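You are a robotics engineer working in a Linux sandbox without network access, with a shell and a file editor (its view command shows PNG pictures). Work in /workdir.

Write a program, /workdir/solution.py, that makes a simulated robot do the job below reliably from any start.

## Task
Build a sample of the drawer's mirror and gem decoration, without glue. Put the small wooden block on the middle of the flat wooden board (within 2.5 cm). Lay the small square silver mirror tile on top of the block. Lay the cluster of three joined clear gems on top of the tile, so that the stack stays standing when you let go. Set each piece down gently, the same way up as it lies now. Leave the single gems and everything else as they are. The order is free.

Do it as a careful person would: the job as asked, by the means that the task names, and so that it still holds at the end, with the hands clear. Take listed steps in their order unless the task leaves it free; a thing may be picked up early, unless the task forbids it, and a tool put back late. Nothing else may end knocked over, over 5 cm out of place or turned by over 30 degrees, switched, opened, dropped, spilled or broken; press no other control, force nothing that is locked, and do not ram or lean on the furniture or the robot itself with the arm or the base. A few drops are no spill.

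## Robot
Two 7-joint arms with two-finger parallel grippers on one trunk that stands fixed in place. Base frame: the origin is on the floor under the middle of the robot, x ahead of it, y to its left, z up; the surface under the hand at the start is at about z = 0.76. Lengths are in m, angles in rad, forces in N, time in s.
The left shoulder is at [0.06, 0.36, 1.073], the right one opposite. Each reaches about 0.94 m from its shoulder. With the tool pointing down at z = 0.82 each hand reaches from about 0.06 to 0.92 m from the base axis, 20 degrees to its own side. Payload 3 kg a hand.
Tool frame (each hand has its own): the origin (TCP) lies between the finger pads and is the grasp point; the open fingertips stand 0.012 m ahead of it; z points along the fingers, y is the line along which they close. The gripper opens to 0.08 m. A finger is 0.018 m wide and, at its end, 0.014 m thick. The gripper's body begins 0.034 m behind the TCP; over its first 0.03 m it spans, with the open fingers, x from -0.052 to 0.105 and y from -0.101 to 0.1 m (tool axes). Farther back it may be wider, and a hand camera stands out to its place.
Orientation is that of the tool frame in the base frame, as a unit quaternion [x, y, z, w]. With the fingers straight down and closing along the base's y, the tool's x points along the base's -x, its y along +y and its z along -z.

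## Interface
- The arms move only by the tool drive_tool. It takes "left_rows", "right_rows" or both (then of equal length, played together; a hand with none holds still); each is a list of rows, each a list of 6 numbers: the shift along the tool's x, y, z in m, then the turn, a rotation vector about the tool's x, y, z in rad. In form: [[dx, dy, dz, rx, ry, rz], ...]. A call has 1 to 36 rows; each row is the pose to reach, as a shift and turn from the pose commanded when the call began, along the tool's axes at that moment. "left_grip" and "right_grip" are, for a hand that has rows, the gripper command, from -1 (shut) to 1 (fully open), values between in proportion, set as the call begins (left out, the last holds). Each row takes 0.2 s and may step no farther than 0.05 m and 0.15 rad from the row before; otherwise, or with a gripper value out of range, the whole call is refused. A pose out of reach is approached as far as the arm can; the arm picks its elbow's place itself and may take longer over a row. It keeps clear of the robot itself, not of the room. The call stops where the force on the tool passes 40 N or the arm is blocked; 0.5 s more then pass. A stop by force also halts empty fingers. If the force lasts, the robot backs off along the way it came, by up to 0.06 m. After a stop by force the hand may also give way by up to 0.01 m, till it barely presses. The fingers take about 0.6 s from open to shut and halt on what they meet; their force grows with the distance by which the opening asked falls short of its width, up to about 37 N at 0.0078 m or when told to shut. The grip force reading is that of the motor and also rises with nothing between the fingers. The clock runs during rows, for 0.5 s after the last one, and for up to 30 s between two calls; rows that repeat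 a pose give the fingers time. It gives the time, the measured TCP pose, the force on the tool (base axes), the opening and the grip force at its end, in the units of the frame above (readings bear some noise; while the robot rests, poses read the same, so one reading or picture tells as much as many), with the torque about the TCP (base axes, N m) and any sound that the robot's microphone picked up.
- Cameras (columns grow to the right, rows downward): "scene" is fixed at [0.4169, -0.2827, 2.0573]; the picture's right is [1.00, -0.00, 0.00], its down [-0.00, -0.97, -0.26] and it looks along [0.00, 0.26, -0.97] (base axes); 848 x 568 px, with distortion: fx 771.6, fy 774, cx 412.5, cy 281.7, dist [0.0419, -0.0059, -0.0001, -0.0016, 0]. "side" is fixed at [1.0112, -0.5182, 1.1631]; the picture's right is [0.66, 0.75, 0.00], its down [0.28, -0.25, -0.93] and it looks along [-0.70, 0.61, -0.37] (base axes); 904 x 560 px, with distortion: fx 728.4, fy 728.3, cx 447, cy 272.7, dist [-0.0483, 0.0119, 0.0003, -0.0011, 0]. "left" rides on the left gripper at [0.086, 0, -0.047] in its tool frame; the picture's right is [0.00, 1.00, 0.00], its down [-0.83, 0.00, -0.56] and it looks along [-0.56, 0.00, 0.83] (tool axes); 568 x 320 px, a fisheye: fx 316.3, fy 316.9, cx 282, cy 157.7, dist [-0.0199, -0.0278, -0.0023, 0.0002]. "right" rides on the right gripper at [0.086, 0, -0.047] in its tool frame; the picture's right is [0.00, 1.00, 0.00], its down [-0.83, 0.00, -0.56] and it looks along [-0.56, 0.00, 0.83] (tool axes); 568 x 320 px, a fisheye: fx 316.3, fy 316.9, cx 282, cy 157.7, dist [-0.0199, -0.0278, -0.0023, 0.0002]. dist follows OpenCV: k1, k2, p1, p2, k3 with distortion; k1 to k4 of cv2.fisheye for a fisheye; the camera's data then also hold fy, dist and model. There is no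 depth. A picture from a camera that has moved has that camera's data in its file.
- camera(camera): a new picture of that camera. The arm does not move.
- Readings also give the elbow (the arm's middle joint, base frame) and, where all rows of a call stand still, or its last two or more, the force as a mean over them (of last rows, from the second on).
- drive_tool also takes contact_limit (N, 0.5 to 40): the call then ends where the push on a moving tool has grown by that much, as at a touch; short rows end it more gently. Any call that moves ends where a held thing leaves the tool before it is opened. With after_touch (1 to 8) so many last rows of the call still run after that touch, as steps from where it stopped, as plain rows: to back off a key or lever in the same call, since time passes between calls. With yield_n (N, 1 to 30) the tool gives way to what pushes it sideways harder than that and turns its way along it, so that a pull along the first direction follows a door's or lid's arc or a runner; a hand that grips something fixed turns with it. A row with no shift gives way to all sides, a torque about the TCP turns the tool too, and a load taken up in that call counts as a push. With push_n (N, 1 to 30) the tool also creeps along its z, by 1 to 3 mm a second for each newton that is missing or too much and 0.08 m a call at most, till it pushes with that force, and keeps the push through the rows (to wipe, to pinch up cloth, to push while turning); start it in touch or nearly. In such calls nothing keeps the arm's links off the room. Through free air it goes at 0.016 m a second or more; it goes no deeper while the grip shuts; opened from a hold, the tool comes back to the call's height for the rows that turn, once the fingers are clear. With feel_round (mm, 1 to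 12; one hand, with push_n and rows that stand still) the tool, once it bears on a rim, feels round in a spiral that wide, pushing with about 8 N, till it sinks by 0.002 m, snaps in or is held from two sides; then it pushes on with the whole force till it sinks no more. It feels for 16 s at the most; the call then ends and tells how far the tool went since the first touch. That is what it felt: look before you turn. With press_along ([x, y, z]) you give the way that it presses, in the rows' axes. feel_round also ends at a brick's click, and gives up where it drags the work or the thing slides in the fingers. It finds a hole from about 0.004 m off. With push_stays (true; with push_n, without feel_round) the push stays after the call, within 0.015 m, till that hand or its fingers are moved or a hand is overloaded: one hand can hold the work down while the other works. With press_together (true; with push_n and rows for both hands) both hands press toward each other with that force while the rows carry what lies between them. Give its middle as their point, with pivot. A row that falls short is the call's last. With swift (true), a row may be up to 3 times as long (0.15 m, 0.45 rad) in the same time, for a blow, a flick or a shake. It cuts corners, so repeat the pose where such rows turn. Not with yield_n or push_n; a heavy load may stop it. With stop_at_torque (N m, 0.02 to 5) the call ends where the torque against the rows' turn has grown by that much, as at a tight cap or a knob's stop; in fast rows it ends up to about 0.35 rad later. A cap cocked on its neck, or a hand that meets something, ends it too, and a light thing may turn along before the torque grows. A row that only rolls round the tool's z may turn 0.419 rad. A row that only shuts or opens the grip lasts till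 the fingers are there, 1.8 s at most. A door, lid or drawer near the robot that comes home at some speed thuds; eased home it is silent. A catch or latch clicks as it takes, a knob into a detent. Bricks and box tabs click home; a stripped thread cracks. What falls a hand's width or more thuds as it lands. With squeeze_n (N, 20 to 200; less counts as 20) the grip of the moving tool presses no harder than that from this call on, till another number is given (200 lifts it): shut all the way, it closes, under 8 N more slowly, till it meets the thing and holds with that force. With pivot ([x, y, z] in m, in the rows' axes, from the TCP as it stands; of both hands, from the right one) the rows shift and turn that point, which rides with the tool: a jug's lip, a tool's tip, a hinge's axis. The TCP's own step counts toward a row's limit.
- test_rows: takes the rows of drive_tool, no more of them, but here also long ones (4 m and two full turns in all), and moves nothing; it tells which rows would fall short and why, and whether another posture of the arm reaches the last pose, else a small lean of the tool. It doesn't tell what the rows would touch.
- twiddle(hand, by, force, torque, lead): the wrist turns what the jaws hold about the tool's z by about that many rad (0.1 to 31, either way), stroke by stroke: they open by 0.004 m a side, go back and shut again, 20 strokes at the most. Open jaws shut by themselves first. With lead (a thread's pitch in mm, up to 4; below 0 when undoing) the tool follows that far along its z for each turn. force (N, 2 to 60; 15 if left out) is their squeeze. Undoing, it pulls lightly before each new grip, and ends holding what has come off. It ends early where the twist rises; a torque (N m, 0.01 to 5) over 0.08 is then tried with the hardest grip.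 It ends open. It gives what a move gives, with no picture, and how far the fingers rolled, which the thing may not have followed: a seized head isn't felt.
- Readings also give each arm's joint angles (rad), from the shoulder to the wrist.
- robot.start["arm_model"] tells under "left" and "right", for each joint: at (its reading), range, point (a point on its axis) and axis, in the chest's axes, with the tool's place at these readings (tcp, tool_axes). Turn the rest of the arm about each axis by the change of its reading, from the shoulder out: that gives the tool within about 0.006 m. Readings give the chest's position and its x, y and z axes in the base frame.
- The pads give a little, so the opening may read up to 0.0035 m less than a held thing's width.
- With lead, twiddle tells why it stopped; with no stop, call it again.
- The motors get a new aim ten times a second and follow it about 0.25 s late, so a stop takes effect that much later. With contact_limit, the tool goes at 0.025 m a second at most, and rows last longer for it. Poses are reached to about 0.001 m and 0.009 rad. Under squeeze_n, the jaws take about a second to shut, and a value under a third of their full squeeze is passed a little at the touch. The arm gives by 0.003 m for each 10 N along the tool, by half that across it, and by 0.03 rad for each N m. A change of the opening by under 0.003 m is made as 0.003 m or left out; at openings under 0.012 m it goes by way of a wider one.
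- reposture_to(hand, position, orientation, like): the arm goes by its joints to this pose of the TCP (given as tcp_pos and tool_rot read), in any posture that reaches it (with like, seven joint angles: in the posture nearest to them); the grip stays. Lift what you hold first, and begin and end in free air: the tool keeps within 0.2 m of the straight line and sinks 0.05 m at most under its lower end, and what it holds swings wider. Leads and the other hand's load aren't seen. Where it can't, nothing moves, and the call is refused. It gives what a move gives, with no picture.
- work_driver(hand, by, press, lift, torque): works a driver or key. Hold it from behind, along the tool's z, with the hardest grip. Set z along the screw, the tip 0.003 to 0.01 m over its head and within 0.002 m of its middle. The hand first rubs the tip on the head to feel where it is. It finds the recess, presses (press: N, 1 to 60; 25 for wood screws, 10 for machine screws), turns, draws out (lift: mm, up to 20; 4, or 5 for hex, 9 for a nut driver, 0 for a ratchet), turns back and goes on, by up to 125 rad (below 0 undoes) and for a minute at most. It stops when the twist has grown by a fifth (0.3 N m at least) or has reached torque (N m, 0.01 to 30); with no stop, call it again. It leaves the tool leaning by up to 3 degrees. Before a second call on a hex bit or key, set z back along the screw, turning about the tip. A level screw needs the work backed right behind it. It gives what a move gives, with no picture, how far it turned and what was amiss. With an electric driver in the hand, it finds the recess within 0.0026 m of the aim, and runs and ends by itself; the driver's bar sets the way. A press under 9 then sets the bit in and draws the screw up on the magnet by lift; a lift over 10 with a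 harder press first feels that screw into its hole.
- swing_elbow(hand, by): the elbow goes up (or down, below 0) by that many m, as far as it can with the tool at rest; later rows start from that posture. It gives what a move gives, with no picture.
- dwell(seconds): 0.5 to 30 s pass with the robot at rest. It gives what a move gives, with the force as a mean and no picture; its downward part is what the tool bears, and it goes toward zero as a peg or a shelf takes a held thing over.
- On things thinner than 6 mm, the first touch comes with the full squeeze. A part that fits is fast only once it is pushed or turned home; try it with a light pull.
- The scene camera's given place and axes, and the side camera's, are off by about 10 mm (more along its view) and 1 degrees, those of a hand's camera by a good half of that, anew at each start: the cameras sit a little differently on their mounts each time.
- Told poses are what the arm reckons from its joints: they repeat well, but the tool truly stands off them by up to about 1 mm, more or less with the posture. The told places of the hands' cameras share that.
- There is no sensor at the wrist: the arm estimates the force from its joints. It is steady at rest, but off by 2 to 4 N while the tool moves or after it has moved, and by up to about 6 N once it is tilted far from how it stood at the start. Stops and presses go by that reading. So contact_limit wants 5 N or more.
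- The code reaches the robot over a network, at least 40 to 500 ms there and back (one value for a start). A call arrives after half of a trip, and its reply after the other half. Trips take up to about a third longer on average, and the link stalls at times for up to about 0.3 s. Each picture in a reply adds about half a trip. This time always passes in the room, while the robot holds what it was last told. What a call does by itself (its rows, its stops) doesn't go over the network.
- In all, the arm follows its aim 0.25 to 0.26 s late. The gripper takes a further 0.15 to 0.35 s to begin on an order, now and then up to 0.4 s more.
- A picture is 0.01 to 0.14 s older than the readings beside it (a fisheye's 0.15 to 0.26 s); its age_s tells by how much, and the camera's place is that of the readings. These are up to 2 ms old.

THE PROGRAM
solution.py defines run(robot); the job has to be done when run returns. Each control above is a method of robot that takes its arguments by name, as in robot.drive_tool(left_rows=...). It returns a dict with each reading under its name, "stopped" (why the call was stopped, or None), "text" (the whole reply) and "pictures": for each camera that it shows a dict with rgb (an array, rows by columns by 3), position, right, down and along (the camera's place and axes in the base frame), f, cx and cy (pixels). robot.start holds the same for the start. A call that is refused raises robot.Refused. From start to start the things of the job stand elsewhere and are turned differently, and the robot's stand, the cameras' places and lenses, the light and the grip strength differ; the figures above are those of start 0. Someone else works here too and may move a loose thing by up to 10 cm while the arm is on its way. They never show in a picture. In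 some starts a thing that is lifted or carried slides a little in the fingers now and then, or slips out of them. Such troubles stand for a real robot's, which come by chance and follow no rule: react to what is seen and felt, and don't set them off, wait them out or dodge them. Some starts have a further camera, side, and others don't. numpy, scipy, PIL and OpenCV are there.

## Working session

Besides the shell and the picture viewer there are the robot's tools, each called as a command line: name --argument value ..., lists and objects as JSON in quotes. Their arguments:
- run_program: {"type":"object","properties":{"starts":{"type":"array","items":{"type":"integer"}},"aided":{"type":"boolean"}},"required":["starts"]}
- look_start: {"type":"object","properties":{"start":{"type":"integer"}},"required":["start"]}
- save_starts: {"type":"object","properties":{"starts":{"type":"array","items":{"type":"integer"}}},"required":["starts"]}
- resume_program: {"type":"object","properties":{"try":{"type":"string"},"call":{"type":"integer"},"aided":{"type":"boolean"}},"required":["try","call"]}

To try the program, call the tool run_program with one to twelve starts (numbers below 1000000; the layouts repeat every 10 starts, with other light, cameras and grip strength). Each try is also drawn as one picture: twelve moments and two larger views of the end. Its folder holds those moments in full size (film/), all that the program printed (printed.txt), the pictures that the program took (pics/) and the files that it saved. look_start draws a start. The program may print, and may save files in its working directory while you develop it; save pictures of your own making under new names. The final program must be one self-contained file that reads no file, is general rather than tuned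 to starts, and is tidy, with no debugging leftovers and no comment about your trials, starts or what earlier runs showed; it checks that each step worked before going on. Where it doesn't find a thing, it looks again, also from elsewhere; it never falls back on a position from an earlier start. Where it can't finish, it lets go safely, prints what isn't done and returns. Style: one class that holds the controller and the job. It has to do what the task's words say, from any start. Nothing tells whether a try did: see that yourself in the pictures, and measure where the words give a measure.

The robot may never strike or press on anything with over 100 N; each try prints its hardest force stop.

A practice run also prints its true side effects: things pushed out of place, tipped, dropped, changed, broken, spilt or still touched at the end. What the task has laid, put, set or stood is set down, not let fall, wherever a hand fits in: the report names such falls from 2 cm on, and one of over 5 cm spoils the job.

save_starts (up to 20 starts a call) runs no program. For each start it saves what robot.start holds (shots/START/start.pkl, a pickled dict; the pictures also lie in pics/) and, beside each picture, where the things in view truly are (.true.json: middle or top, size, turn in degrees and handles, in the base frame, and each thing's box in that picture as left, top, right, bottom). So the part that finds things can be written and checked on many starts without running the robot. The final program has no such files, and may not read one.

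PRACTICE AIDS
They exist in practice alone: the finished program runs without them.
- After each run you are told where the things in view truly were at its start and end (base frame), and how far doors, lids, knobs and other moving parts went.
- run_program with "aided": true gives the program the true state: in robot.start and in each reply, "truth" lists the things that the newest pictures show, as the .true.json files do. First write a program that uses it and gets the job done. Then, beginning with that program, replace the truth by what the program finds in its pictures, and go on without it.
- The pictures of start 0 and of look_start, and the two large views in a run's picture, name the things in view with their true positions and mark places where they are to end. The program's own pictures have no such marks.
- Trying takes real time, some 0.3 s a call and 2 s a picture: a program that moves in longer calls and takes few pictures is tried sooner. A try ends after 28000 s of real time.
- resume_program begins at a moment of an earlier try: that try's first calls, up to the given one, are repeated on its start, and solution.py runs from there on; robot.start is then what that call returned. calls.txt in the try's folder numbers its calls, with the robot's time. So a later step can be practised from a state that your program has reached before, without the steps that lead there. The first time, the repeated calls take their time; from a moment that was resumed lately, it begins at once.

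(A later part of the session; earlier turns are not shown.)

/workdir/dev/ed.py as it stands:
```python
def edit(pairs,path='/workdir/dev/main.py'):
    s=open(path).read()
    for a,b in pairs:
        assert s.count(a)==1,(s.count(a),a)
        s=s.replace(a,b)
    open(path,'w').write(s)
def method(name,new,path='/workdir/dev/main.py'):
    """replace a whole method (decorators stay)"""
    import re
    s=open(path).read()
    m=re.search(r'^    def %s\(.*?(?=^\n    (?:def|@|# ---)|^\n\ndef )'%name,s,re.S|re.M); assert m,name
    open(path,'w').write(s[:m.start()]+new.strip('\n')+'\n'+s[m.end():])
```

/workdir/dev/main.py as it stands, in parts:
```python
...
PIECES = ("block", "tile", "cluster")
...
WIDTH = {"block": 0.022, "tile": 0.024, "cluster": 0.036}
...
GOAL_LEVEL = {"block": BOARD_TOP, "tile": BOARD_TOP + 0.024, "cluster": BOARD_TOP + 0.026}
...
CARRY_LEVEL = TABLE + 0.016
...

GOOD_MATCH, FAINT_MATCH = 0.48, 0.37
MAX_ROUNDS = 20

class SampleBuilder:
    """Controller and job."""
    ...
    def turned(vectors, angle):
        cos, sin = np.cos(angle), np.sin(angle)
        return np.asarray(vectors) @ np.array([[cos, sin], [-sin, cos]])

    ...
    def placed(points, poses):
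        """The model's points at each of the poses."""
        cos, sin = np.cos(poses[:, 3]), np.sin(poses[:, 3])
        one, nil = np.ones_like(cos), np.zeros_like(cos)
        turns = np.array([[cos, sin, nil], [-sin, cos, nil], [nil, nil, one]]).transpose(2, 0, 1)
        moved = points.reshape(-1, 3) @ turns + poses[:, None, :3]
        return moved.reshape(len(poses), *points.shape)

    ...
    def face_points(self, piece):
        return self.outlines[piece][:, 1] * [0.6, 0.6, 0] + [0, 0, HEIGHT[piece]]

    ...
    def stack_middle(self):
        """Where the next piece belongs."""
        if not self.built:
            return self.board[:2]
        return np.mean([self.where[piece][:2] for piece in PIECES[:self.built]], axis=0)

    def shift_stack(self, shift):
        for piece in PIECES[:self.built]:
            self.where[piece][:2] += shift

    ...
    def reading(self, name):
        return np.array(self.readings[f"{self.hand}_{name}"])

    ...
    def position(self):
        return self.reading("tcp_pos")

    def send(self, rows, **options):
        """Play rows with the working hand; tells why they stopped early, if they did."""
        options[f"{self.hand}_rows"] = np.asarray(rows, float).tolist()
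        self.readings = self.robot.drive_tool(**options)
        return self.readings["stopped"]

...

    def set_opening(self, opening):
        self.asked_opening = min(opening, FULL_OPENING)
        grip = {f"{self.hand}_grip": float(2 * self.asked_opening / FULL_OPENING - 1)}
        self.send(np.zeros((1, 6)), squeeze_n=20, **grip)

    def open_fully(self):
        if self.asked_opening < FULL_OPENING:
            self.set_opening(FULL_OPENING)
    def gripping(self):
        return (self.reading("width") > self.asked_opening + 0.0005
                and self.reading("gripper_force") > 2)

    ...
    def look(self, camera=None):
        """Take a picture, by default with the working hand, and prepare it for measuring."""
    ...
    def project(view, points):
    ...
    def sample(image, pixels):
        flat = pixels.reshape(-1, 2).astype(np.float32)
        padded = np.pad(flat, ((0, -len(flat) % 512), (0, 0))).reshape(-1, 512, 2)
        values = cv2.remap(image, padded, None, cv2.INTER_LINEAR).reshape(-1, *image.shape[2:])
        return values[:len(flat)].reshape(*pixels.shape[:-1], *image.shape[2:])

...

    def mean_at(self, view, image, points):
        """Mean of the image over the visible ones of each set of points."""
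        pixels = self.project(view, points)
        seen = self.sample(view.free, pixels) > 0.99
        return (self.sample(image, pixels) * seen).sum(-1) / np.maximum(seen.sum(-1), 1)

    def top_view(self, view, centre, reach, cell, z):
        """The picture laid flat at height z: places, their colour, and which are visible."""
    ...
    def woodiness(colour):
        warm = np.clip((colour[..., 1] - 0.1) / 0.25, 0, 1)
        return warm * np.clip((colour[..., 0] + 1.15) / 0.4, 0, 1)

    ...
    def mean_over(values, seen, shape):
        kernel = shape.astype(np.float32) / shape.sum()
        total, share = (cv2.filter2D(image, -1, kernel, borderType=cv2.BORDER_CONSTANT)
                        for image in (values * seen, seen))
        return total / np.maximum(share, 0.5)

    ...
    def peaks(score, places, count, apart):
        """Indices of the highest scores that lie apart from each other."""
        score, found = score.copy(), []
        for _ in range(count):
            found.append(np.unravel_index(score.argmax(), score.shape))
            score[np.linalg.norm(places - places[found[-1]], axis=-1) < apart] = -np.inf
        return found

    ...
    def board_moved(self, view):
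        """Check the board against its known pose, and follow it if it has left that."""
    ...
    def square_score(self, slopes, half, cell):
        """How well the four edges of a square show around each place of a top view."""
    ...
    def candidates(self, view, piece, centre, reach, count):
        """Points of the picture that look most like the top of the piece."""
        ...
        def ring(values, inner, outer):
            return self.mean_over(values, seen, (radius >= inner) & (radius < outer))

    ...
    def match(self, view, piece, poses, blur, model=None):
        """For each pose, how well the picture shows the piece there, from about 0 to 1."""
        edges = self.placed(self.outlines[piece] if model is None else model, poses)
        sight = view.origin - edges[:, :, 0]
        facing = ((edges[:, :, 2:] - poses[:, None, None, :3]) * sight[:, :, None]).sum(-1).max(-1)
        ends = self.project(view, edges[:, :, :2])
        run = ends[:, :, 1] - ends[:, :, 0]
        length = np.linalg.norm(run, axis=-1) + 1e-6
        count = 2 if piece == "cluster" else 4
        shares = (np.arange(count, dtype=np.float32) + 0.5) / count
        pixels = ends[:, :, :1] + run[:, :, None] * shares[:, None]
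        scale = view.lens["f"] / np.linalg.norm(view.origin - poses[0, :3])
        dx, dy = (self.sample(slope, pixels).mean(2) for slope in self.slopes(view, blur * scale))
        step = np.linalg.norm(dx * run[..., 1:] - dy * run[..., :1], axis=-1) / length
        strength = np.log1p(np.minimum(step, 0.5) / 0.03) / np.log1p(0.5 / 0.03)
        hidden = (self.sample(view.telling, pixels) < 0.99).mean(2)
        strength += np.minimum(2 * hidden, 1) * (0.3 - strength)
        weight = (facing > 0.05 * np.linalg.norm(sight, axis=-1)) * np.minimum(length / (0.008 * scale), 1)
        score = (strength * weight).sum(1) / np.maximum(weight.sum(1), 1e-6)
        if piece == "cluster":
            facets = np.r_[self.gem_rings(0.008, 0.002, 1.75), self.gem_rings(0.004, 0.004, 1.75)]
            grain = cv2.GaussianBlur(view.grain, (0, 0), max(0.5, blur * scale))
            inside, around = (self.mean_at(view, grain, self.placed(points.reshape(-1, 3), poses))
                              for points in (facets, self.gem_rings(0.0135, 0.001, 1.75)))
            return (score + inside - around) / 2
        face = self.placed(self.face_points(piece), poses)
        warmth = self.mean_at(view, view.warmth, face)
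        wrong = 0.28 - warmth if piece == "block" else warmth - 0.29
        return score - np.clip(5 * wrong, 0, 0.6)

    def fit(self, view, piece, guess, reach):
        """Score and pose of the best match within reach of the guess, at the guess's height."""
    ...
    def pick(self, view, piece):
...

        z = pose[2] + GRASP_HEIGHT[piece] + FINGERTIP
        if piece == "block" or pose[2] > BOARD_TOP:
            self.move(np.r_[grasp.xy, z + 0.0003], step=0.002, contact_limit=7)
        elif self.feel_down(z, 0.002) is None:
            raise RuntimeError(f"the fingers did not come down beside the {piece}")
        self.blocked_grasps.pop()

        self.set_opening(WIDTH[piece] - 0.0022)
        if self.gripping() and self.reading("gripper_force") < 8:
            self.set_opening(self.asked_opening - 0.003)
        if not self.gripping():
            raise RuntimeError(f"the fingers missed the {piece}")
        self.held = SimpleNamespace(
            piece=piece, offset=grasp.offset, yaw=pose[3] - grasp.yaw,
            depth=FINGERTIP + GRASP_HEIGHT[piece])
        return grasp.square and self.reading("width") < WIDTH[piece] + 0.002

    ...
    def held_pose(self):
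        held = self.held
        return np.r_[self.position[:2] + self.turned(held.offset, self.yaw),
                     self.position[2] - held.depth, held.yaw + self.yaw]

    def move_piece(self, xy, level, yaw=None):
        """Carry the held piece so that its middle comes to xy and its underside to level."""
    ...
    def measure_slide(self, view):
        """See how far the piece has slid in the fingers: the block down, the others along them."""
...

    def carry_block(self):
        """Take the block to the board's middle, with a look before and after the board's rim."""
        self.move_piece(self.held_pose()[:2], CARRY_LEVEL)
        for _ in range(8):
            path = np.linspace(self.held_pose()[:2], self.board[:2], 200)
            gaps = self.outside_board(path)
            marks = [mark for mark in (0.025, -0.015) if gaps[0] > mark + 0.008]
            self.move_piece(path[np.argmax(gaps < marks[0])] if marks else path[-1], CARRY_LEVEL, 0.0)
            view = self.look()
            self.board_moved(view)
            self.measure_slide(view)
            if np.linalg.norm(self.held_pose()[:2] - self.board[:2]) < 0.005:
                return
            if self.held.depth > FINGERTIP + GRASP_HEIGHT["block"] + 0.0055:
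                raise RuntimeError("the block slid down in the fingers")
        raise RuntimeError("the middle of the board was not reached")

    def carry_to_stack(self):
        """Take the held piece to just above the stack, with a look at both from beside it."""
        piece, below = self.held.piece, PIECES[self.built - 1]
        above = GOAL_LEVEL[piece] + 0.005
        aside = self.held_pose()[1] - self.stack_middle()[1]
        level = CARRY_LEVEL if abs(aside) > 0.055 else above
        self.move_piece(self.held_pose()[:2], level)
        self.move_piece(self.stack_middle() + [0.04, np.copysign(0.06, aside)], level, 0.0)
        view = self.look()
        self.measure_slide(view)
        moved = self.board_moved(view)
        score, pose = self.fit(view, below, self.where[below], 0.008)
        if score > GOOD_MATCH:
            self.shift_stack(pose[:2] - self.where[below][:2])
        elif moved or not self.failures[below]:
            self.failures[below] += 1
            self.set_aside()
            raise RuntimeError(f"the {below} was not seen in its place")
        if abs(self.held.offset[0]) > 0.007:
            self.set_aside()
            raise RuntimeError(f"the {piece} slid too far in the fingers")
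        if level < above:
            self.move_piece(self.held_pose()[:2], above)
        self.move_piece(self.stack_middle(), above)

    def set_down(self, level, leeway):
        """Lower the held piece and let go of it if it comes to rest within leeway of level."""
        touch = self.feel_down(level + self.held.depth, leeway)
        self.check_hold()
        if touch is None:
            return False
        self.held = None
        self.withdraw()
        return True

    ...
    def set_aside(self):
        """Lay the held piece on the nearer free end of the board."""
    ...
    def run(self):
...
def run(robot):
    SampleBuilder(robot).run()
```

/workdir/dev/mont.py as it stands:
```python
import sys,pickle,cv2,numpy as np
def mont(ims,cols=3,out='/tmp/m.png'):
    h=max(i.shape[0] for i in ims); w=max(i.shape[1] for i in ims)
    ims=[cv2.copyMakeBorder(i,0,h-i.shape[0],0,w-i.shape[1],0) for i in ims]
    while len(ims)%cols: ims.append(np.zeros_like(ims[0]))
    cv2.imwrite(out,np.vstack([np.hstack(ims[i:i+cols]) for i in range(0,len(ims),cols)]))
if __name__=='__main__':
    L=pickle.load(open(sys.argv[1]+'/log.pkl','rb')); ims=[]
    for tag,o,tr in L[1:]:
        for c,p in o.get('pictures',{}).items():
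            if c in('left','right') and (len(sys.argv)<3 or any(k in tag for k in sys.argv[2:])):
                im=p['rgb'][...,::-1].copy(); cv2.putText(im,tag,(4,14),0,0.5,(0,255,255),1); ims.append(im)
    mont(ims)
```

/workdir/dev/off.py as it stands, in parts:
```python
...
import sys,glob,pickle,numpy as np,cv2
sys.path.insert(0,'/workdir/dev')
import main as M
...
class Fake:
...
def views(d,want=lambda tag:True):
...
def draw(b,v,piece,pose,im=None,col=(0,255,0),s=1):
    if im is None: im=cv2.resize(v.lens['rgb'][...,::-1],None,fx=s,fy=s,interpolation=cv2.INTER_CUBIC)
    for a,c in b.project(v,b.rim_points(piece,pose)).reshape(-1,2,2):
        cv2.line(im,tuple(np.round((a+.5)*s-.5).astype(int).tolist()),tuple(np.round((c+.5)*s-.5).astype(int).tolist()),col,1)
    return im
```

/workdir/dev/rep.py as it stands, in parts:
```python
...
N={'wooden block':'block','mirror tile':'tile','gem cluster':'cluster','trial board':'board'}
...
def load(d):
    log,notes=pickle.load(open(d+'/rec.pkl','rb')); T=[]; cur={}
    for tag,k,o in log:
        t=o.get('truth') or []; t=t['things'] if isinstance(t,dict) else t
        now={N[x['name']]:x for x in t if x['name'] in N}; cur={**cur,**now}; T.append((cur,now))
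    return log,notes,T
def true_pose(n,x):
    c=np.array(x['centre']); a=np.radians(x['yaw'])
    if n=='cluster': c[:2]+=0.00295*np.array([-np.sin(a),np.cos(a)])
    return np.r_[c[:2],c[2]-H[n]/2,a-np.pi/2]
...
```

View /tmp/m.png

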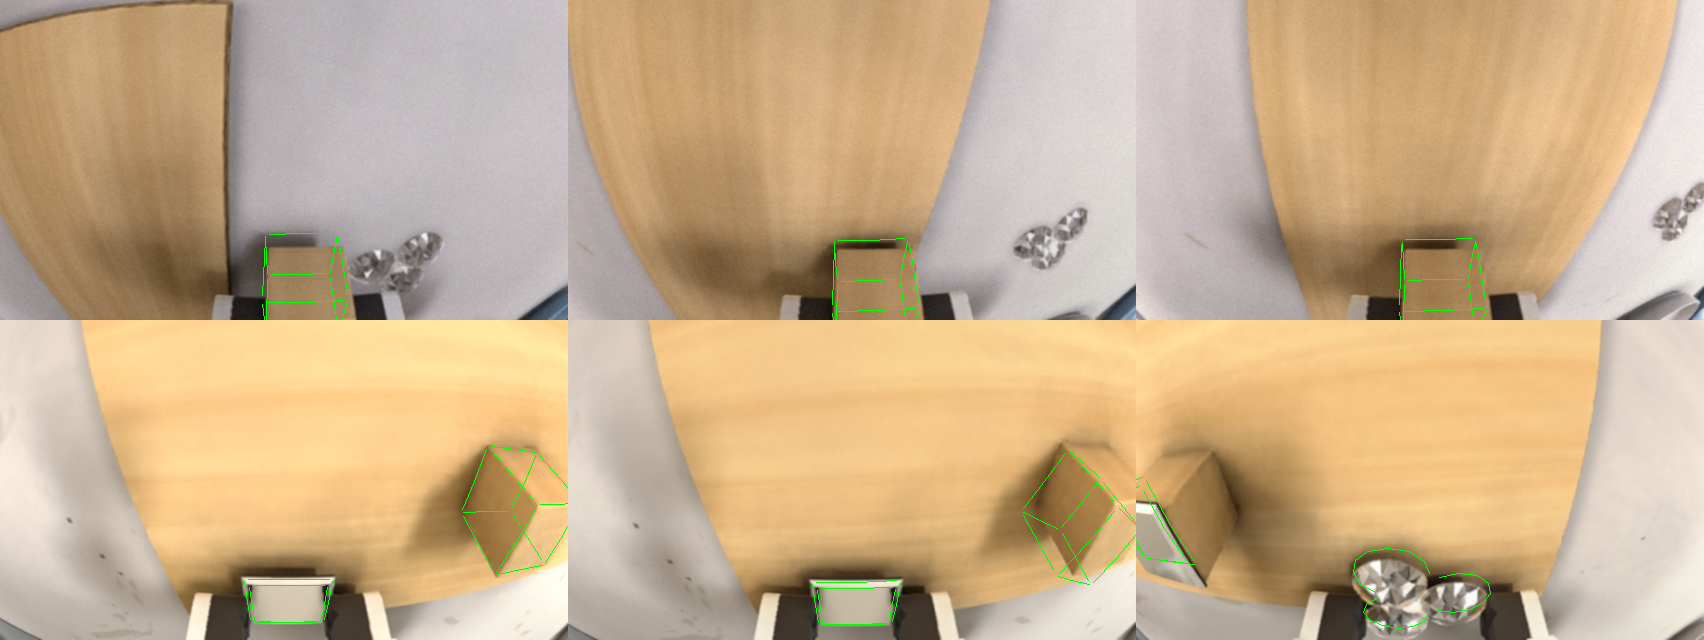

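```bash
cd /workdir; cat > dev/t13.py <<'E'
import sys; sys.path.insert(0,'/workdir/dev')
from off import *
ims=[]
for d in sorted(sum([glob.glob(p) for p in sys.argv[1:]],[])):
    log,notes,T=load(d); held={n[0]:n[5] for n in notes if n[1]=='held' and n[3]=='block'}
    for i,tag,b,v,t,now in views(d,lambda t:'carry_block' in t):
        if i not in held: continue
        pose=held[i].copy(); pose[2]=b.position[2]-0.024; q=true_pose('block',t['block'])
        m=b.outlines['block']; run=b.turned(m[:,1,:2]-m[:,0,:2],pose[3]-b.yaw); m=m[abs(run[:,1])>0.005]
        slides=np.arange(-0.003,0.0121,0.0004); P=pose-slides[:,None]*[0,0,1,0]; out=''
        for model,blur in((m,0.0005),(m[m[:,0,2]<0.001],0.0002),(m,0.0002)):
            s=b.match(v,'block',P,blur,model); out+=' %.1f'%(1000*slides[(s-5*abs(slides)).argmax()])
        print(d[5:],i,'true %.1f'%(1000*(pose[2]-q[2])),'dx %.1f'%(1000*(pose[0]-q[0])),'tilt',t['block']['tilt'],out)
        im=v.lens['rgb'][200:,204:404,::-1]; im=cv2.resize(im,None,fx=1.4,fy=1.4); cv2.putText(im,f'{d[5:]} {i}',(2,12),0,0.4,(0,0,255),1); ims.append(im)
mont(ims,6)
E
python dev/t13.py 'runs/007*' 'runs/008*' 'runs/011*'
```

```text
007_start2 36 true -0.4 dx 0.0 tilt 0  -1.0 -1.0 -1.0
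007_start2 60 true 0.0 dx 2.0 tilt 0  0.2 0.2 0.2
007_start2 84 true 0.5 dx 1.8 tilt 1  0.6 1.0 1.0
007_start2 113 true 0.6 dx 2.9 tilt 0  0.6 1.0 0.6
007_start2 143 true -0.9 dx 1.4 tilt 1  -1.0 -0.6 -1.0
007_start2 173 true -1.0 dx 0.9 tilt 0  -2.2 -1.8 -2.2
007_start2 202 true -1.0 dx 0.1 tilt 0  -1.4 -1.0 -1.4
007_start2 231 true -0.5 dx 0.8 tilt 0  -0.2 -0.2 -0.2
007_start2 261 true -0.5 dx 1.4 tilt 0  -1.4 -1.0 -1.4
007_start2 290 true -0.1 dx 0.3 tilt 0  -1.0 -0.6 -1.0
007_start2 320 true -0.4 dx 1.8 tilt 0  -0.6 -0.2 -0.2
007_start2 350 true -0.4 dx 1.5 tilt 0  -0.6 -0.2 -0.2
007_start2 379 true -0.8 dx 0.6 tilt 0  -1.4 -1.0 -1.4
007_start2 409 true 0.4 dx 1.1 tilt 0  -0.2 0.2 -0.2
007_start2 438 true -0.3 dx 1.9 tilt 1  -0.2 0.2 -0.2
007_start2 467 true -1.0 dx 0.1 tilt 0  -2.2 -1.4 -1.8
007_start2 497 true -0.8 dx 1.2 tilt 1  -0.6 -0.2 -0.6
007_start2 526 true -1.0 dx 0.2 tilt 1  -1.4 -1.0 -1.4
007_start2 555 true -1.5 dx 1.1 tilt 1  -2.2 -1.8 -1.8
007_start2 584 true -1.0 dx 0.5 tilt 1  -1.0 -1.0 -1.0
007_start2 613 true -0.2 dx 1.7 tilt 1  -0.2 0.2 -0.2
007_start2 642 true -1.0 dx 0.9 tilt 1  -1.8 -1.0 -1.4
007_start2 671 true -0.3 dx 1.1 tilt 0  -1.0 -0.2 -1.0
007_start2 700 true -0.5 dx 0.1 tilt 0  -1.4 -1.0 -1.4
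007_start2 730 true -0.2 dx 1.3 tilt 1  -0.6 -0.2 -0.2
007_start2 759 true 0.5 dx 0.6 tilt 0  -1.0 -0.6 -0.6
007_start2 789 true -0.1 dx 2.3 tilt 0  -0.2 -0.2 -0.2
007_start2 818 true -0.1 dx 1.4 tilt 0  -1.0 -0.6 -1.0
007_start2 847 true 0.2 dx 1.2 tilt 1  0.2 0.6 1.0
007_start2 876 true 0.7 dx 1.5 tilt 1  0.6 1.0 1.0
008_start2 36 true -0.3 dx 1.7 tilt 0  0.2 0.6 0.2
008_start2 38 true 0.6 dx 1.9 tilt 0  0.6 1.0 1.4
008_start2 40 true 0.5 dx 1.0 tilt 0  0.2 0.6 0.2
008_start4 36 true -0.8 dx 0.2 tilt 1  -0.2 -0.2 -0.2
008_start4 38 true -1.3 dx 0.9 tilt 1  -0.6 -0.2 -0.6
008_start4 40 true -0.5 dx 0.8 tilt 0  -1.0 -0.6 -0.6
008_start4 98 true -0.3 dx 1.9 tilt 0  -0.6 -0.2 -0.6
011_start0 57 true -0.2 dx 1.8 tilt 0  -0.2 -0.2 -0.2
011_start0 59 true -0.1 dx 1.4 tilt 0  -0.2 0.2 -0.2
011_start0 61 true -0.3 dx 1.8 tilt 0  0.2 0.6 0.2
011_start1 85 true 0.2 dx 2.0 tilt 0  6.6 6.6 6.6
011_start1 112 true -0.7 dx 1.3 tilt 1  3.8 3.8 3.8
011_start1 114 true -0.2 dx 1.2 tilt 1  4.2 4.2 4.2
011_start3 57 true -0.7 dx 1.4 tilt 0  -0.6 0.2 -0.6
011_start3 59 true -0.6 dx 0.9 tilt 0  -1.0 -0.6 -1.0
011_start3 61 true -1.0 dx 1.6 tilt 0  -1.4 -1.0 -1.4
011_start5 42 true -0.8 dx 1.6 tilt 1  -1.4 -1.0 -1.4
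011_start5 44 true 0.3 dx 2.2 tilt 0  -0.2 -0.6 -0.6
011_start7 57 true 0.5 dx 0.9 tilt 0  0.6 1.4 0.6
011_start7 59 true -0.1 dx 0.7 tilt 1  0.2 0.6 0.6
011_start7 61 true 0.6 dx 1.0 tilt 0  1.0 1.4 1.0
011_start8 65 true 0.3 dx 0.9 tilt 1  0.2 0.6 0.2
011_start8 67 true 0.5 dx 1.2 tilt 0  0.2 0.6 0.2
011_start8 69 true 0.2 dx 1.5 tilt 0  0.2 0.6 0.6
```

View /tmp/m.png

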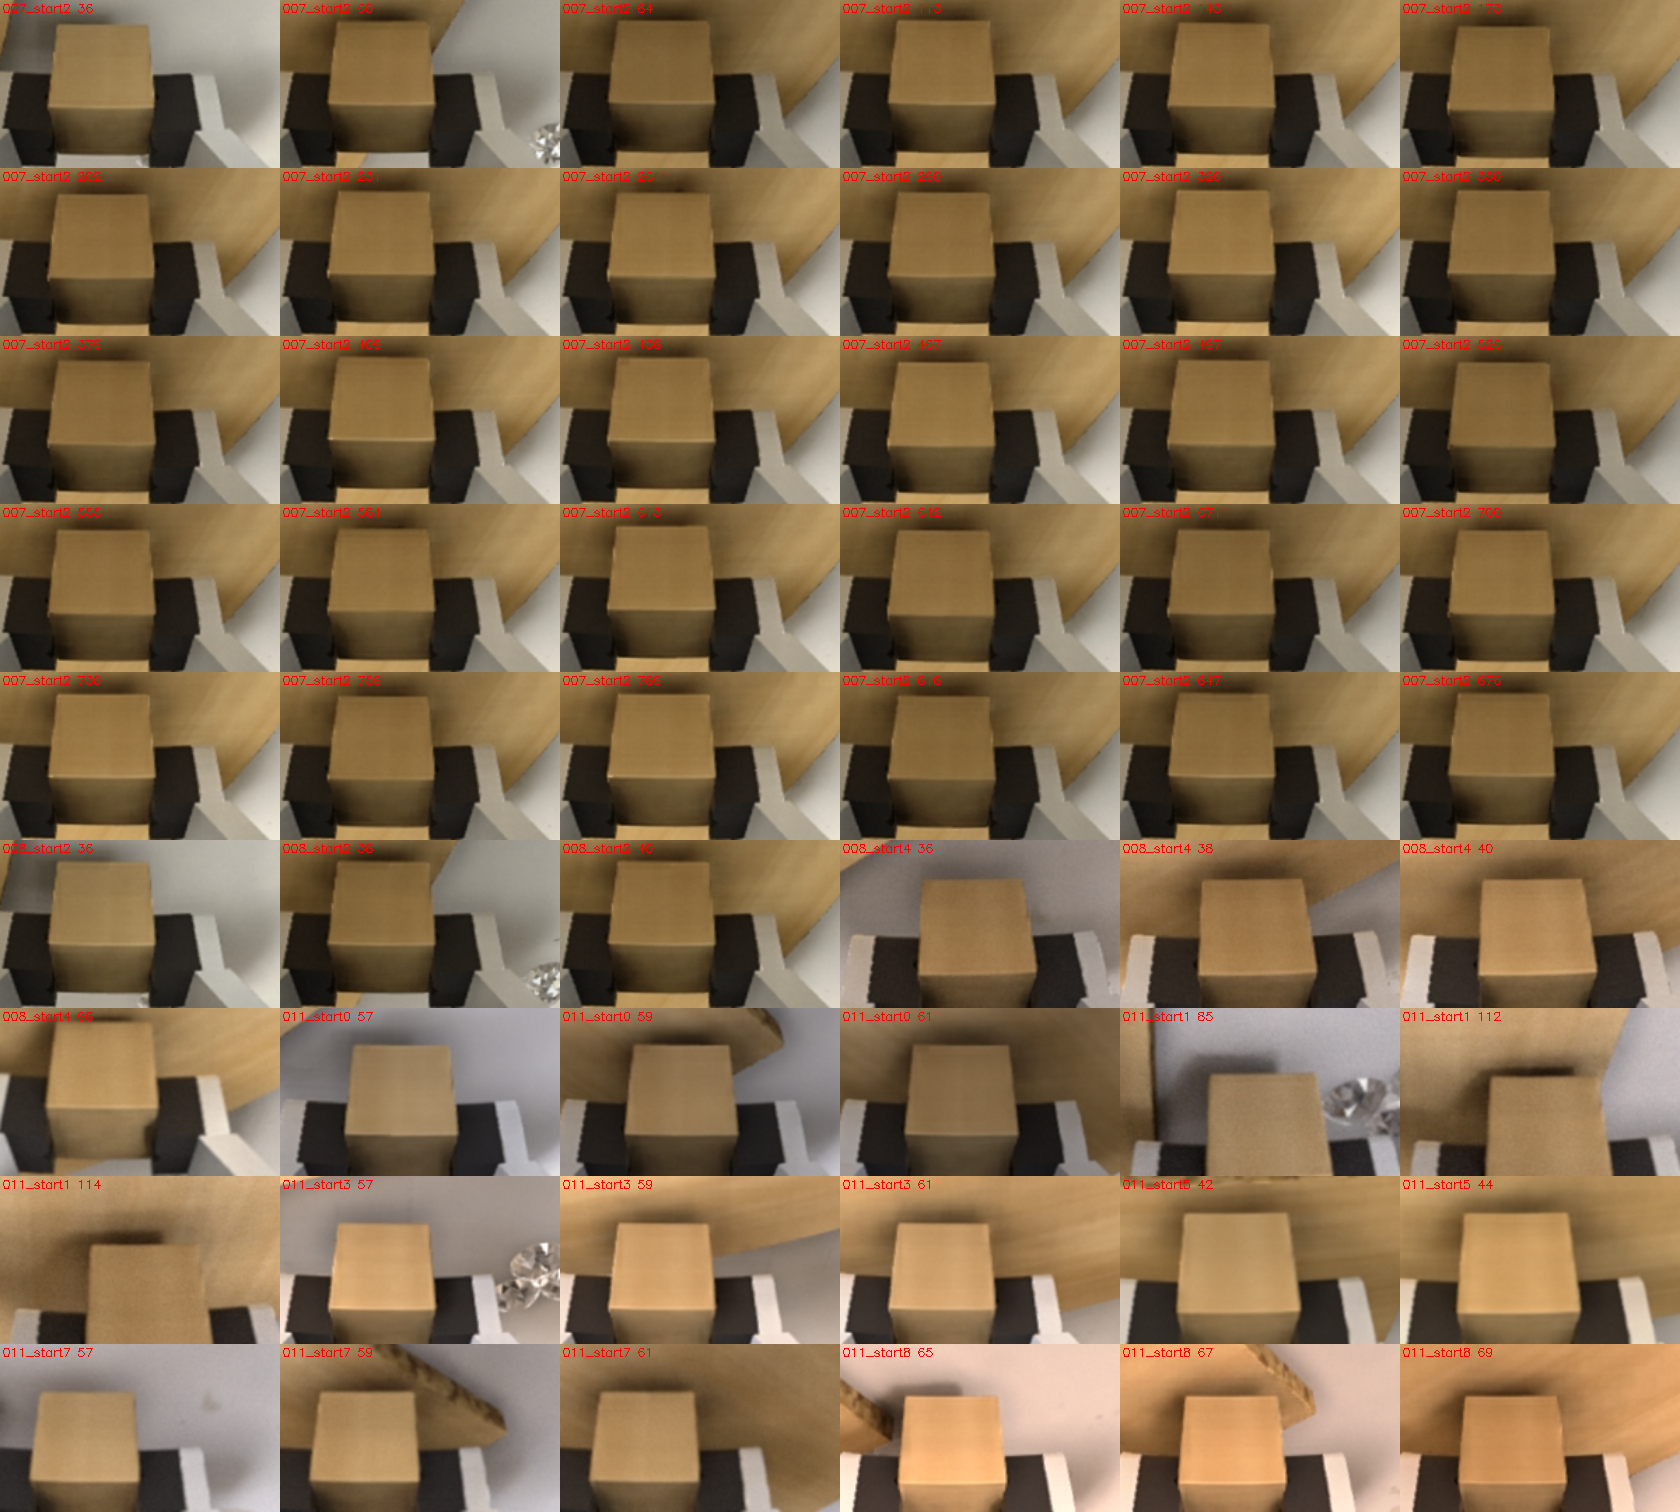

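```bash
cd /workdir; python - <<'E'
import sys; sys.path.insert(0,'/workdir/dev')
from off import *
d='runs/011_start1'; log,notes,T=load(d); held={n[0]:n[5] for n in notes if n[1]=='held' and n[3]=='block'}; ims=[]
print([n for n in notes if n[1]=='cal'])
for i,tag,b,v,t,now in views(d,lambda t:'carry_block' in t):
    pose=held[i].copy(); pose[2]=b.position[2]-0.024
    m=b.outlines['block']; run=b.turned(m[:,1,:2]-m[:,0,:2],pose[3]-b.yaw); m=m[abs(run[:,1])>0.005]
    slides=np.arange(-0.003,0.0121,0.001); P=pose-slides[:,None]*[0,0,1,0]
    print(b.match(v,'block',P,0.0005,m)); face=b.placed(b.face_points('block'),P); print('warm',b.mean_at(v,v.warmth,face))
    im=v.lens['rgb'][...,::-1].copy(); im[v.telling<1]//=2; ims.append(draw(b,v,'block',pose,im))
mont(ims,3)
E
```

```text
[(21, 'cal', 'left', True, array([ 0.  , -0.  , -0.  , -0.01, -0.  ,  0.01]), array([0.61, 0.14, 3.03]))]
[-0.38 -0.37 -0.3  -0.23 -0.1  -0.12 -0.28  0.32  0.35  0.36  0.38  0.34  0.28  0.26  0.24  0.19]
warm [0.   0.   0.   0.   0.   0.   0.   0.44 0.45 0.46 0.45 0.45 0.44 0.45 0.45 0.45]
[-0.34 -0.32 -0.21 -0.12 -0.08 -0.15 -0.11  0.44  0.39  0.38  0.35  0.33  0.28  0.25  0.26  0.26]
warm [0.   0.   0.   0.   0.   0.   0.   0.49 0.5  0.5  0.5  0.49 0.5  0.49 0.5  0.5 ]
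[-0.34 -0.36 -0.23 -0.07 -0.1  -0.24 -0.21  0.43  0.38  0.33  0.29  0.28  0.32  0.31  0.27  0.25]
warm [0.   0.   0.   0.   0.   0.   0.   0.53 0.53 0.53 0.52 0.53 0.54 0.53 0.54 0.54]
```

View /tmp/m.png

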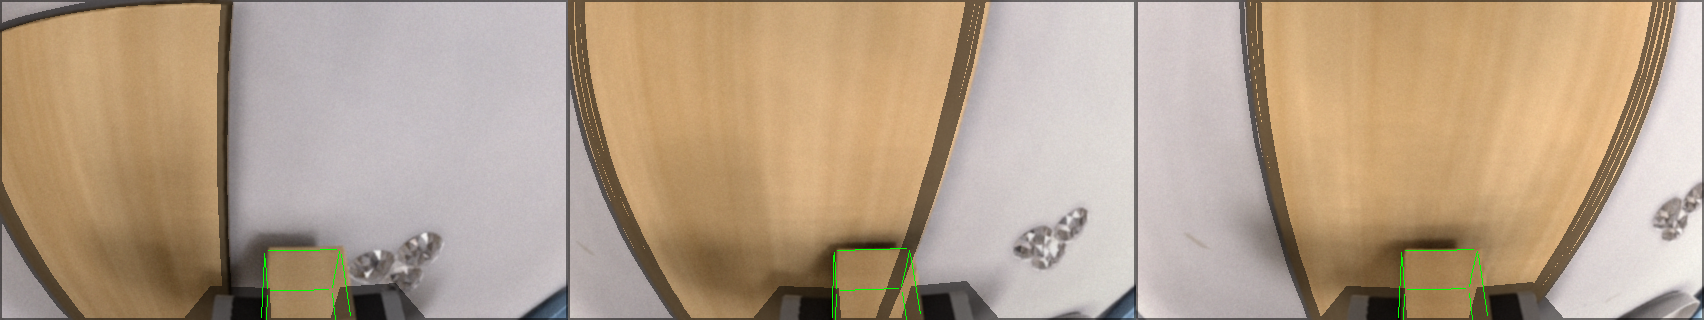

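```bash
cd /workdir; python - <<'E'
import sys; sys.path.insert(0,'dev')
from ed import *
edit([
('''    def mean_at(self, view, image, points):
        """Mean of the image over the visible ones of each set of points."""
        pixels = self.project(view, points)
        seen = self.sample(view.free, pixels) > 0.99
        return (self.sample(image, pixels) * seen).sum(-1) / np.maximum(seen.sum(-1), 1)
''','''    def mean_at(self, view, image, points, unseen=0.0):
        """Mean of the image over the visible ones of each set of points."""
        pixels = self.project(view, points)
        seen = self.sample(view.free, pixels) > 0.99
        return ((self.sample(image, pixels) * seen).sum(-1) + 0.01 * unseen) / (seen.sum(-1) + 0.01)
'''),
('''        warmth = self.mean_at(view, view.warmth, face)
        wrong = 0.28 - warmth if piece == "block" else warmth - 0.29
''','''        woodier = self.mean_at(view, view.warmth - WOOD_WARMTH, face)
        wrong = -woodier if piece == "block" else woodier
'''),
('''GOOD_MATCH, FAINT_MATCH = 0.48, 0.37
''','''WOOD_WARMTH = 0.29
GOOD_MATCH, FAINT_MATCH = 0.48, 0.37
'''),
('''    def mean_at(self, view, image, points, unseen=0.0):''','''    def mean_at(self, view, image, points):'''),
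('''        return ((self.sample(image, pixels) * seen).sum(-1) + 0.01 * unseen) / (seen.sum(-1) + 0.01)
''','''        return (self.sample(image, pixels) * seen).sum(-1) / np.maximum(seen.sum(-1), 1)
'''),
('''        self.set_opening(WIDTH[piece] - 0.0022)
        if self.gripping() and self.reading("gripper_force") < 8:
            self.set_opening(self.asked_opening - 0.003)
''','''        self.set_opening(WIDTH[piece] - 0.0022, rest=3)
        if self.reading("width") > self.asked_opening + 0.0005 and self.reading("gripper_force") < 8:
            self.set_opening(self.asked_opening - 0.003, rest=3)
'''),
('''    def set_opening(self, opening):''','''    def set_opening(self, opening, rest=0):'''),
('''        self.send(np.zeros((1, 6)), squeeze_n=20, **grip)
''','''        self.send(np.zeros((1, 6)), squeeze_n=20, **grip)
        if rest:
            self.send(np.zeros((rest, 6)))
'''),
])
method('carry_to_stack','''
    def carry_to_stack(self):
        """Take the held piece to just above the stack, with a look at both on the way.

        It goes low and round the stack to its far side, where the camera has both in view.
        """
        piece, below = self.held.piece, PIECES[self.built - 1]
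        above = GOAL_LEVEL[piece] + 0.005
        start = self.held_pose()[:2] - self.stack_middle()
        level = CARRY_LEVEL if np.linalg.norm(start) > 0.06 else above
        side = np.copysign(1, start[1])
        self.move_piece(self.held_pose()[:2], level)
        if level < above and start[0] < 0.05:
            if abs(start[1]) < 0.06:
                self.move_piece(self.stack_middle() + [start[0], 0.07 * side], level)
            self.move_piece(self.stack_middle() + [0.05, 0.07 * side], level, 0.0)
        self.move_piece(self.stack_middle() + [0.05, 0.025 * side], level, 0.0)
        view = self.look()
        self.measure_slide(view)
        moved = self.board_moved(view)
        score, pose = self.fit(view, below, self.where[below], 0.006)
        if score > GOOD_MATCH:
            self.shift_stack(pose[:2] - self.where[below][:2])
        elif moved or not self.failures[below]:
            self.failures[below] += 1
            self.set_aside()
            raise RuntimeError(f"the {below} was not seen in its place")
        if abs(self.held.offset[0]) > 0.007:
            self.set_aside()
            raise RuntimeError(f"the {piece} slid too far in the fingers")
        if level < above:
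            self.move_piece(self.held_pose()[:2], above)
        self.move_piece(self.stack_middle(), above)
''')
E
cat > dev/t14.py <<'E'
import sys; sys.path.insert(0,'/workdir/dev')
from off import *
from multiprocessing import Pool
cv2.setNumThreads(1)
def job(d):
    for i,tag,b,v,t,now in views(d,lambda t:'survey' in t):
        out=[]
        for piece in M.PIECES:
            if piece not in now: continue
            q=true_pose(piece,t[piece]); C=b.candidates(v,piece,M.WORK_CENTRE,M.WORK_REACH,8)
            k=[j for j,c in enumerate(C) if np.linalg.norm(c[:2]-q[:2])<0.05]; k=k[0] if k else 9
            crops=[cv2.resize(cv2.getRectSubPix(v.lens['rgb'],(50,50),tuple(map(float,b.project(v,p))))[...,::-1],(150,150),interpolation=cv2.INTER_CUBIC) for p in [q[:3]]+C[:4]]
            cv2.putText(crops[0],f'{d[5:]} {piece[0]} {k}',(2,12),0,0.4,(0,0,255),1)
            out.append((d,piece,k,crops))
        return out
R=sum(Pool(2).map(job,sorted(sum([glob.glob(p) for p in sys.argv[1:]],[]))),[])
for piece in M.PIECES: print(piece,[r[2] for r in R if r[1]==piece])
mont(sum([r[3] for r in R if r[2]>0],[]),10)
E
python dev/t14.py 'runs/009*' 'runs/01*'
```

```text
block [0, 0, 1, 0, 0, 0, 0, 0, 0, 0, 0, 0, 0, 0, 0, 0, 0, 0, 0, 0, 0]
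tile [0, 0, 0, 0, 0, 0, 9, 0, 0, 1, 0, 1, 9, 0, 0, 5, 4, 1, 9, 0, 3]
cluster [0, 0, 0, 0, 0, 0, 0, 0, 0, 0, 0, 0, 0, 0, 0, 0, 0, 0, 0, 0, 0]
```

View /tmp/m.png

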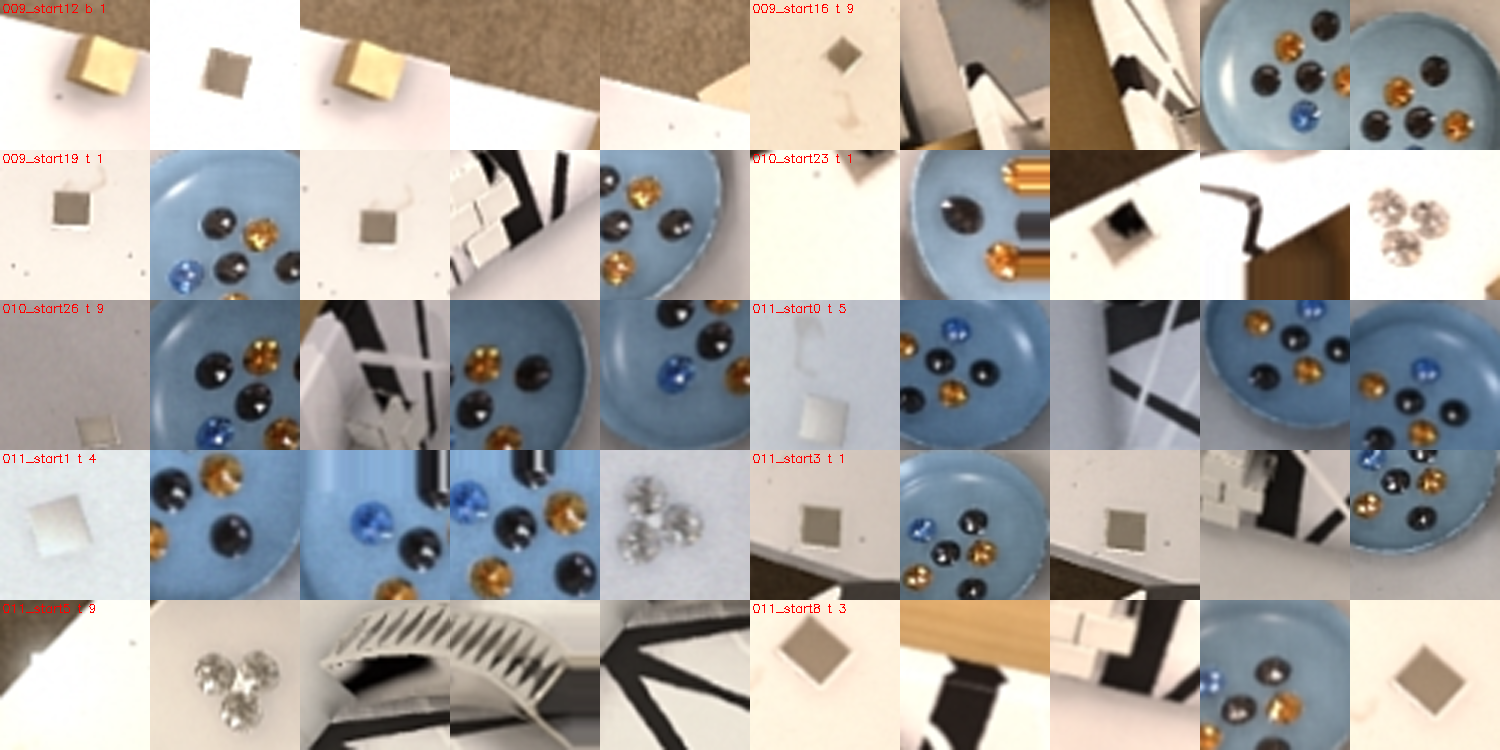

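```bash
cd /workdir; cat > dev/t15.py <<'E'
import sys,json; sys.path.insert(0,'/workdir/dev')
from off import *
from rep import N
from multiprocessing import Pool
cv2.setNumThreads(1)
def maps(b,v,centre,reach):
    cell=0.0015 if v.camera=='scene' else 0.001; z=M.TABLE+0.006
    places,colour,seen=b.top_view(v,centre,np.add(reach,0.04),cell,z); seen=cv2.erode(seen,np.ones((5,5)))
    soft=cv2.GaussianBlur(colour,(0,0),0.8); slopes=[cv2.Sobel(soft,-1,*w,ksize=1)*seen[...,None] for w in((1,0),(0,1))]
    wood,grain=b.woodiness(colour),np.clip(np.hypot(*slopes)[...,0]/0.12,0,1)
    radius=np.hypot(*np.meshgrid(*[np.arange(-0.039,0.0391,cell)]*2)); ring=lambda x,i,o:b.mean_over(x,seen,(radius>=i)&(radius<o))
    F=dict(sq=b.square_score(slopes,0.011,cell),wood=ring(wood,0,.009),busy=ring(np.maximum(grain,colour[...,0]<-0.9),.02,.032),
      grain=ring(grain,.02,.032),dark=ring((colour[...,0]<-0.9)*1.,.02,.032),blue=ring(np.clip(-(colour[...,1]+0.1)/0.2,0,1),0,.032),face=ring(grain,0,.007),
      wide=ring(grain,.02,.039),wood2=ring(np.clip((colour[...,1]-0.25)/0.15,0,1),0,.009),dk=ring((colour[...,0]<-1.3)*1.,0,.008))
    ok=~((abs(places-centre)>reach).any(-1)|(seen<1))
    s=np.where(ok,F['sq'],0); pk=(s==cv2.dilate(s,np.ones((3,3))))&(s>0.05)
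    return places[pk],{k:x[pk] for k,x in F.items()}
def job(d):
    if d.startswith('shots'):
        st=pickle.load(open(d+'/start.pkl','rb')); r=Fake(); r.start=st; r.reply=st; b=M.SampleBuilder(r); v=b.look('scene')
        t=json.load(open(glob.glob(d+'/pics/*scene.true.json')[0])); t=t['things'] if isinstance(t,dict) else t; now={N[x['name']]:x for x in t if x['name'] in N}
        return [(d,np.array(now['tile']['centre'][:2]),*maps(b,v,M.WORK_CENTRE,M.WORK_REACH),.045)] if 'tile' in now else []
    R=[]
    for i,tag,b,v,t,now in views(d,lambda t:'survey' in t or 'sweeping' in t):
        if 'tile' not in now: continue
        q=np.array(now['tile']['centre'][:2])
        if v.camera=='scene':
            if not R: R.append((d,q,*maps(b,v,M.WORK_CENTRE,M.WORK_REACH),.045))
        elif v.camera in b.mounts and -0.045<(q-b.position[:2])[0]<0.17 and abs((q-b.position[:2])[1])<.15: R.append((d+' hand',q,*maps(b,v,b.position[:2]+[.055,0],.16),.012))
    return R
if len(sys.argv)>1:
    R=sum(Pool(2).map(job,sorted(glob.glob('runs/009*')+glob.glob('runs/01*')+glob.glob('shots/*'))),[]); pickle.dump(R,open('/tmp/T.pkl','wb'))
R=pickle.load(open('/tmp/T.pkl','rb'))
def ranks(w):
    out=[]
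    for d,q,P,F,tol in R:
        s=F['sq']-sum(c*F[k] for k,c in w.items()); idx=M.SampleBuilder.peaks(s,P,9,.025)
        k=[j for j,i in enumerate(idx) if np.linalg.norm(P[i]-q)<tol]; out.append(k[0] if k else 9)
    return np.array(out)
for w in (dict(wood=.5,busy=.5),dict(wood=.5,busy=.5,blue=.5),dict(wood2=.5,busy=.5,blue=.5,face=.3),dict(wood2=.5,busy=.8,blue=.5,face=.3),dict(wood2=.5,grain=1,dark=.3,blue=.5,face=.3),dict(wood2=.5,wide=1.2,dark=.3,blue=.5,face=.3),dict(wood2=.5,busy=1,blue=.5,face=.5),dict(wood=.25,busy=.8,blue=.5,face=.3),dict(wood2=.5,busy=.8,face=.5),dict(wood2=.3,busy=.8,blue=.5,face=.5)):
    r=ranks(w); print(w,np.bincount(r,minlength=10),[(R[i][0][5:],int(r[i])) for i in np.nonzero(r>1)[0]] if (r>1).sum()<9 else '')
E
time python dev/t15.py x
```

```text
{'wood': 0.5, 'busy': 0.5} [46  8  6  2  1  1  0  1  3  6] 
{'wood': 0.5, 'busy': 0.5, 'blue': 0.5} [51  7  5  1  1  2  0  1  1  5] 
{'wood2': 0.5, 'busy': 0.5, 'blue': 0.5, 'face': 0.3} [67  2  0  0  0  0  1  1  0  3] [('010_start26', 9), ('011_start5', 9), ('/0', 6), ('/1', 7), ('/26', 9)]
{'wood2': 0.5, 'busy': 0.8, 'blue': 0.5, 'face': 0.3} [67  3  1  0  0  0  0  0  0  3] [('010_start26', 9), ('011_start5', 9), ('/1', 2), ('/26', 9)]
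{'wood2': 0.5, 'grain': 1, 'dark': 0.3, 'blue': 0.5, 'face': 0.3} [67  2  1  1  0  0  0  0  0  3] [('010_start23', 2), ('010_start26', 9), ('011_start5', 9), ('/15', 3), ('/26', 9)]
{'wood2': 0.5, 'wide': 1.2, 'dark': 0.3, 'blue': 0.5, 'face': 0.3} [64  2  3  0  0  1  0  1  0  3] [('010_start23', 2), ('010_start26', 9), ('011_start5', 9), ('/1', 7), ('/15', 5), ('/26', 9), ('/35', 2), ('/5', 2)]
{'wood2': 0.5, 'busy': 1, 'blue': 0.5, 'face': 0.5} [64  1  2  0  1  0  0  3  0  3] 
{'wood': 0.25, 'busy': 0.8, 'blue': 0.5, 'face': 0.3} [65  4  1  0  1  0  0  0  0  3] [('010_start26', 9), ('011_start5', 9), ('/0', 2), ('/1', 4), ('/26', 9)]
{'wood2': 0.5, 'busy': 0.8, 'face': 0.5} [64  1  1  2  0  1  1  1  0  3] 
{'wood2': 0.3, 'busy': 0.8, 'blue': 0.5, 'face': 0.5} [62  3  1  1  1  1  1  1  0  3] 
real	1m54.191s
user	3m37.709s
sys	0m2.556s
```

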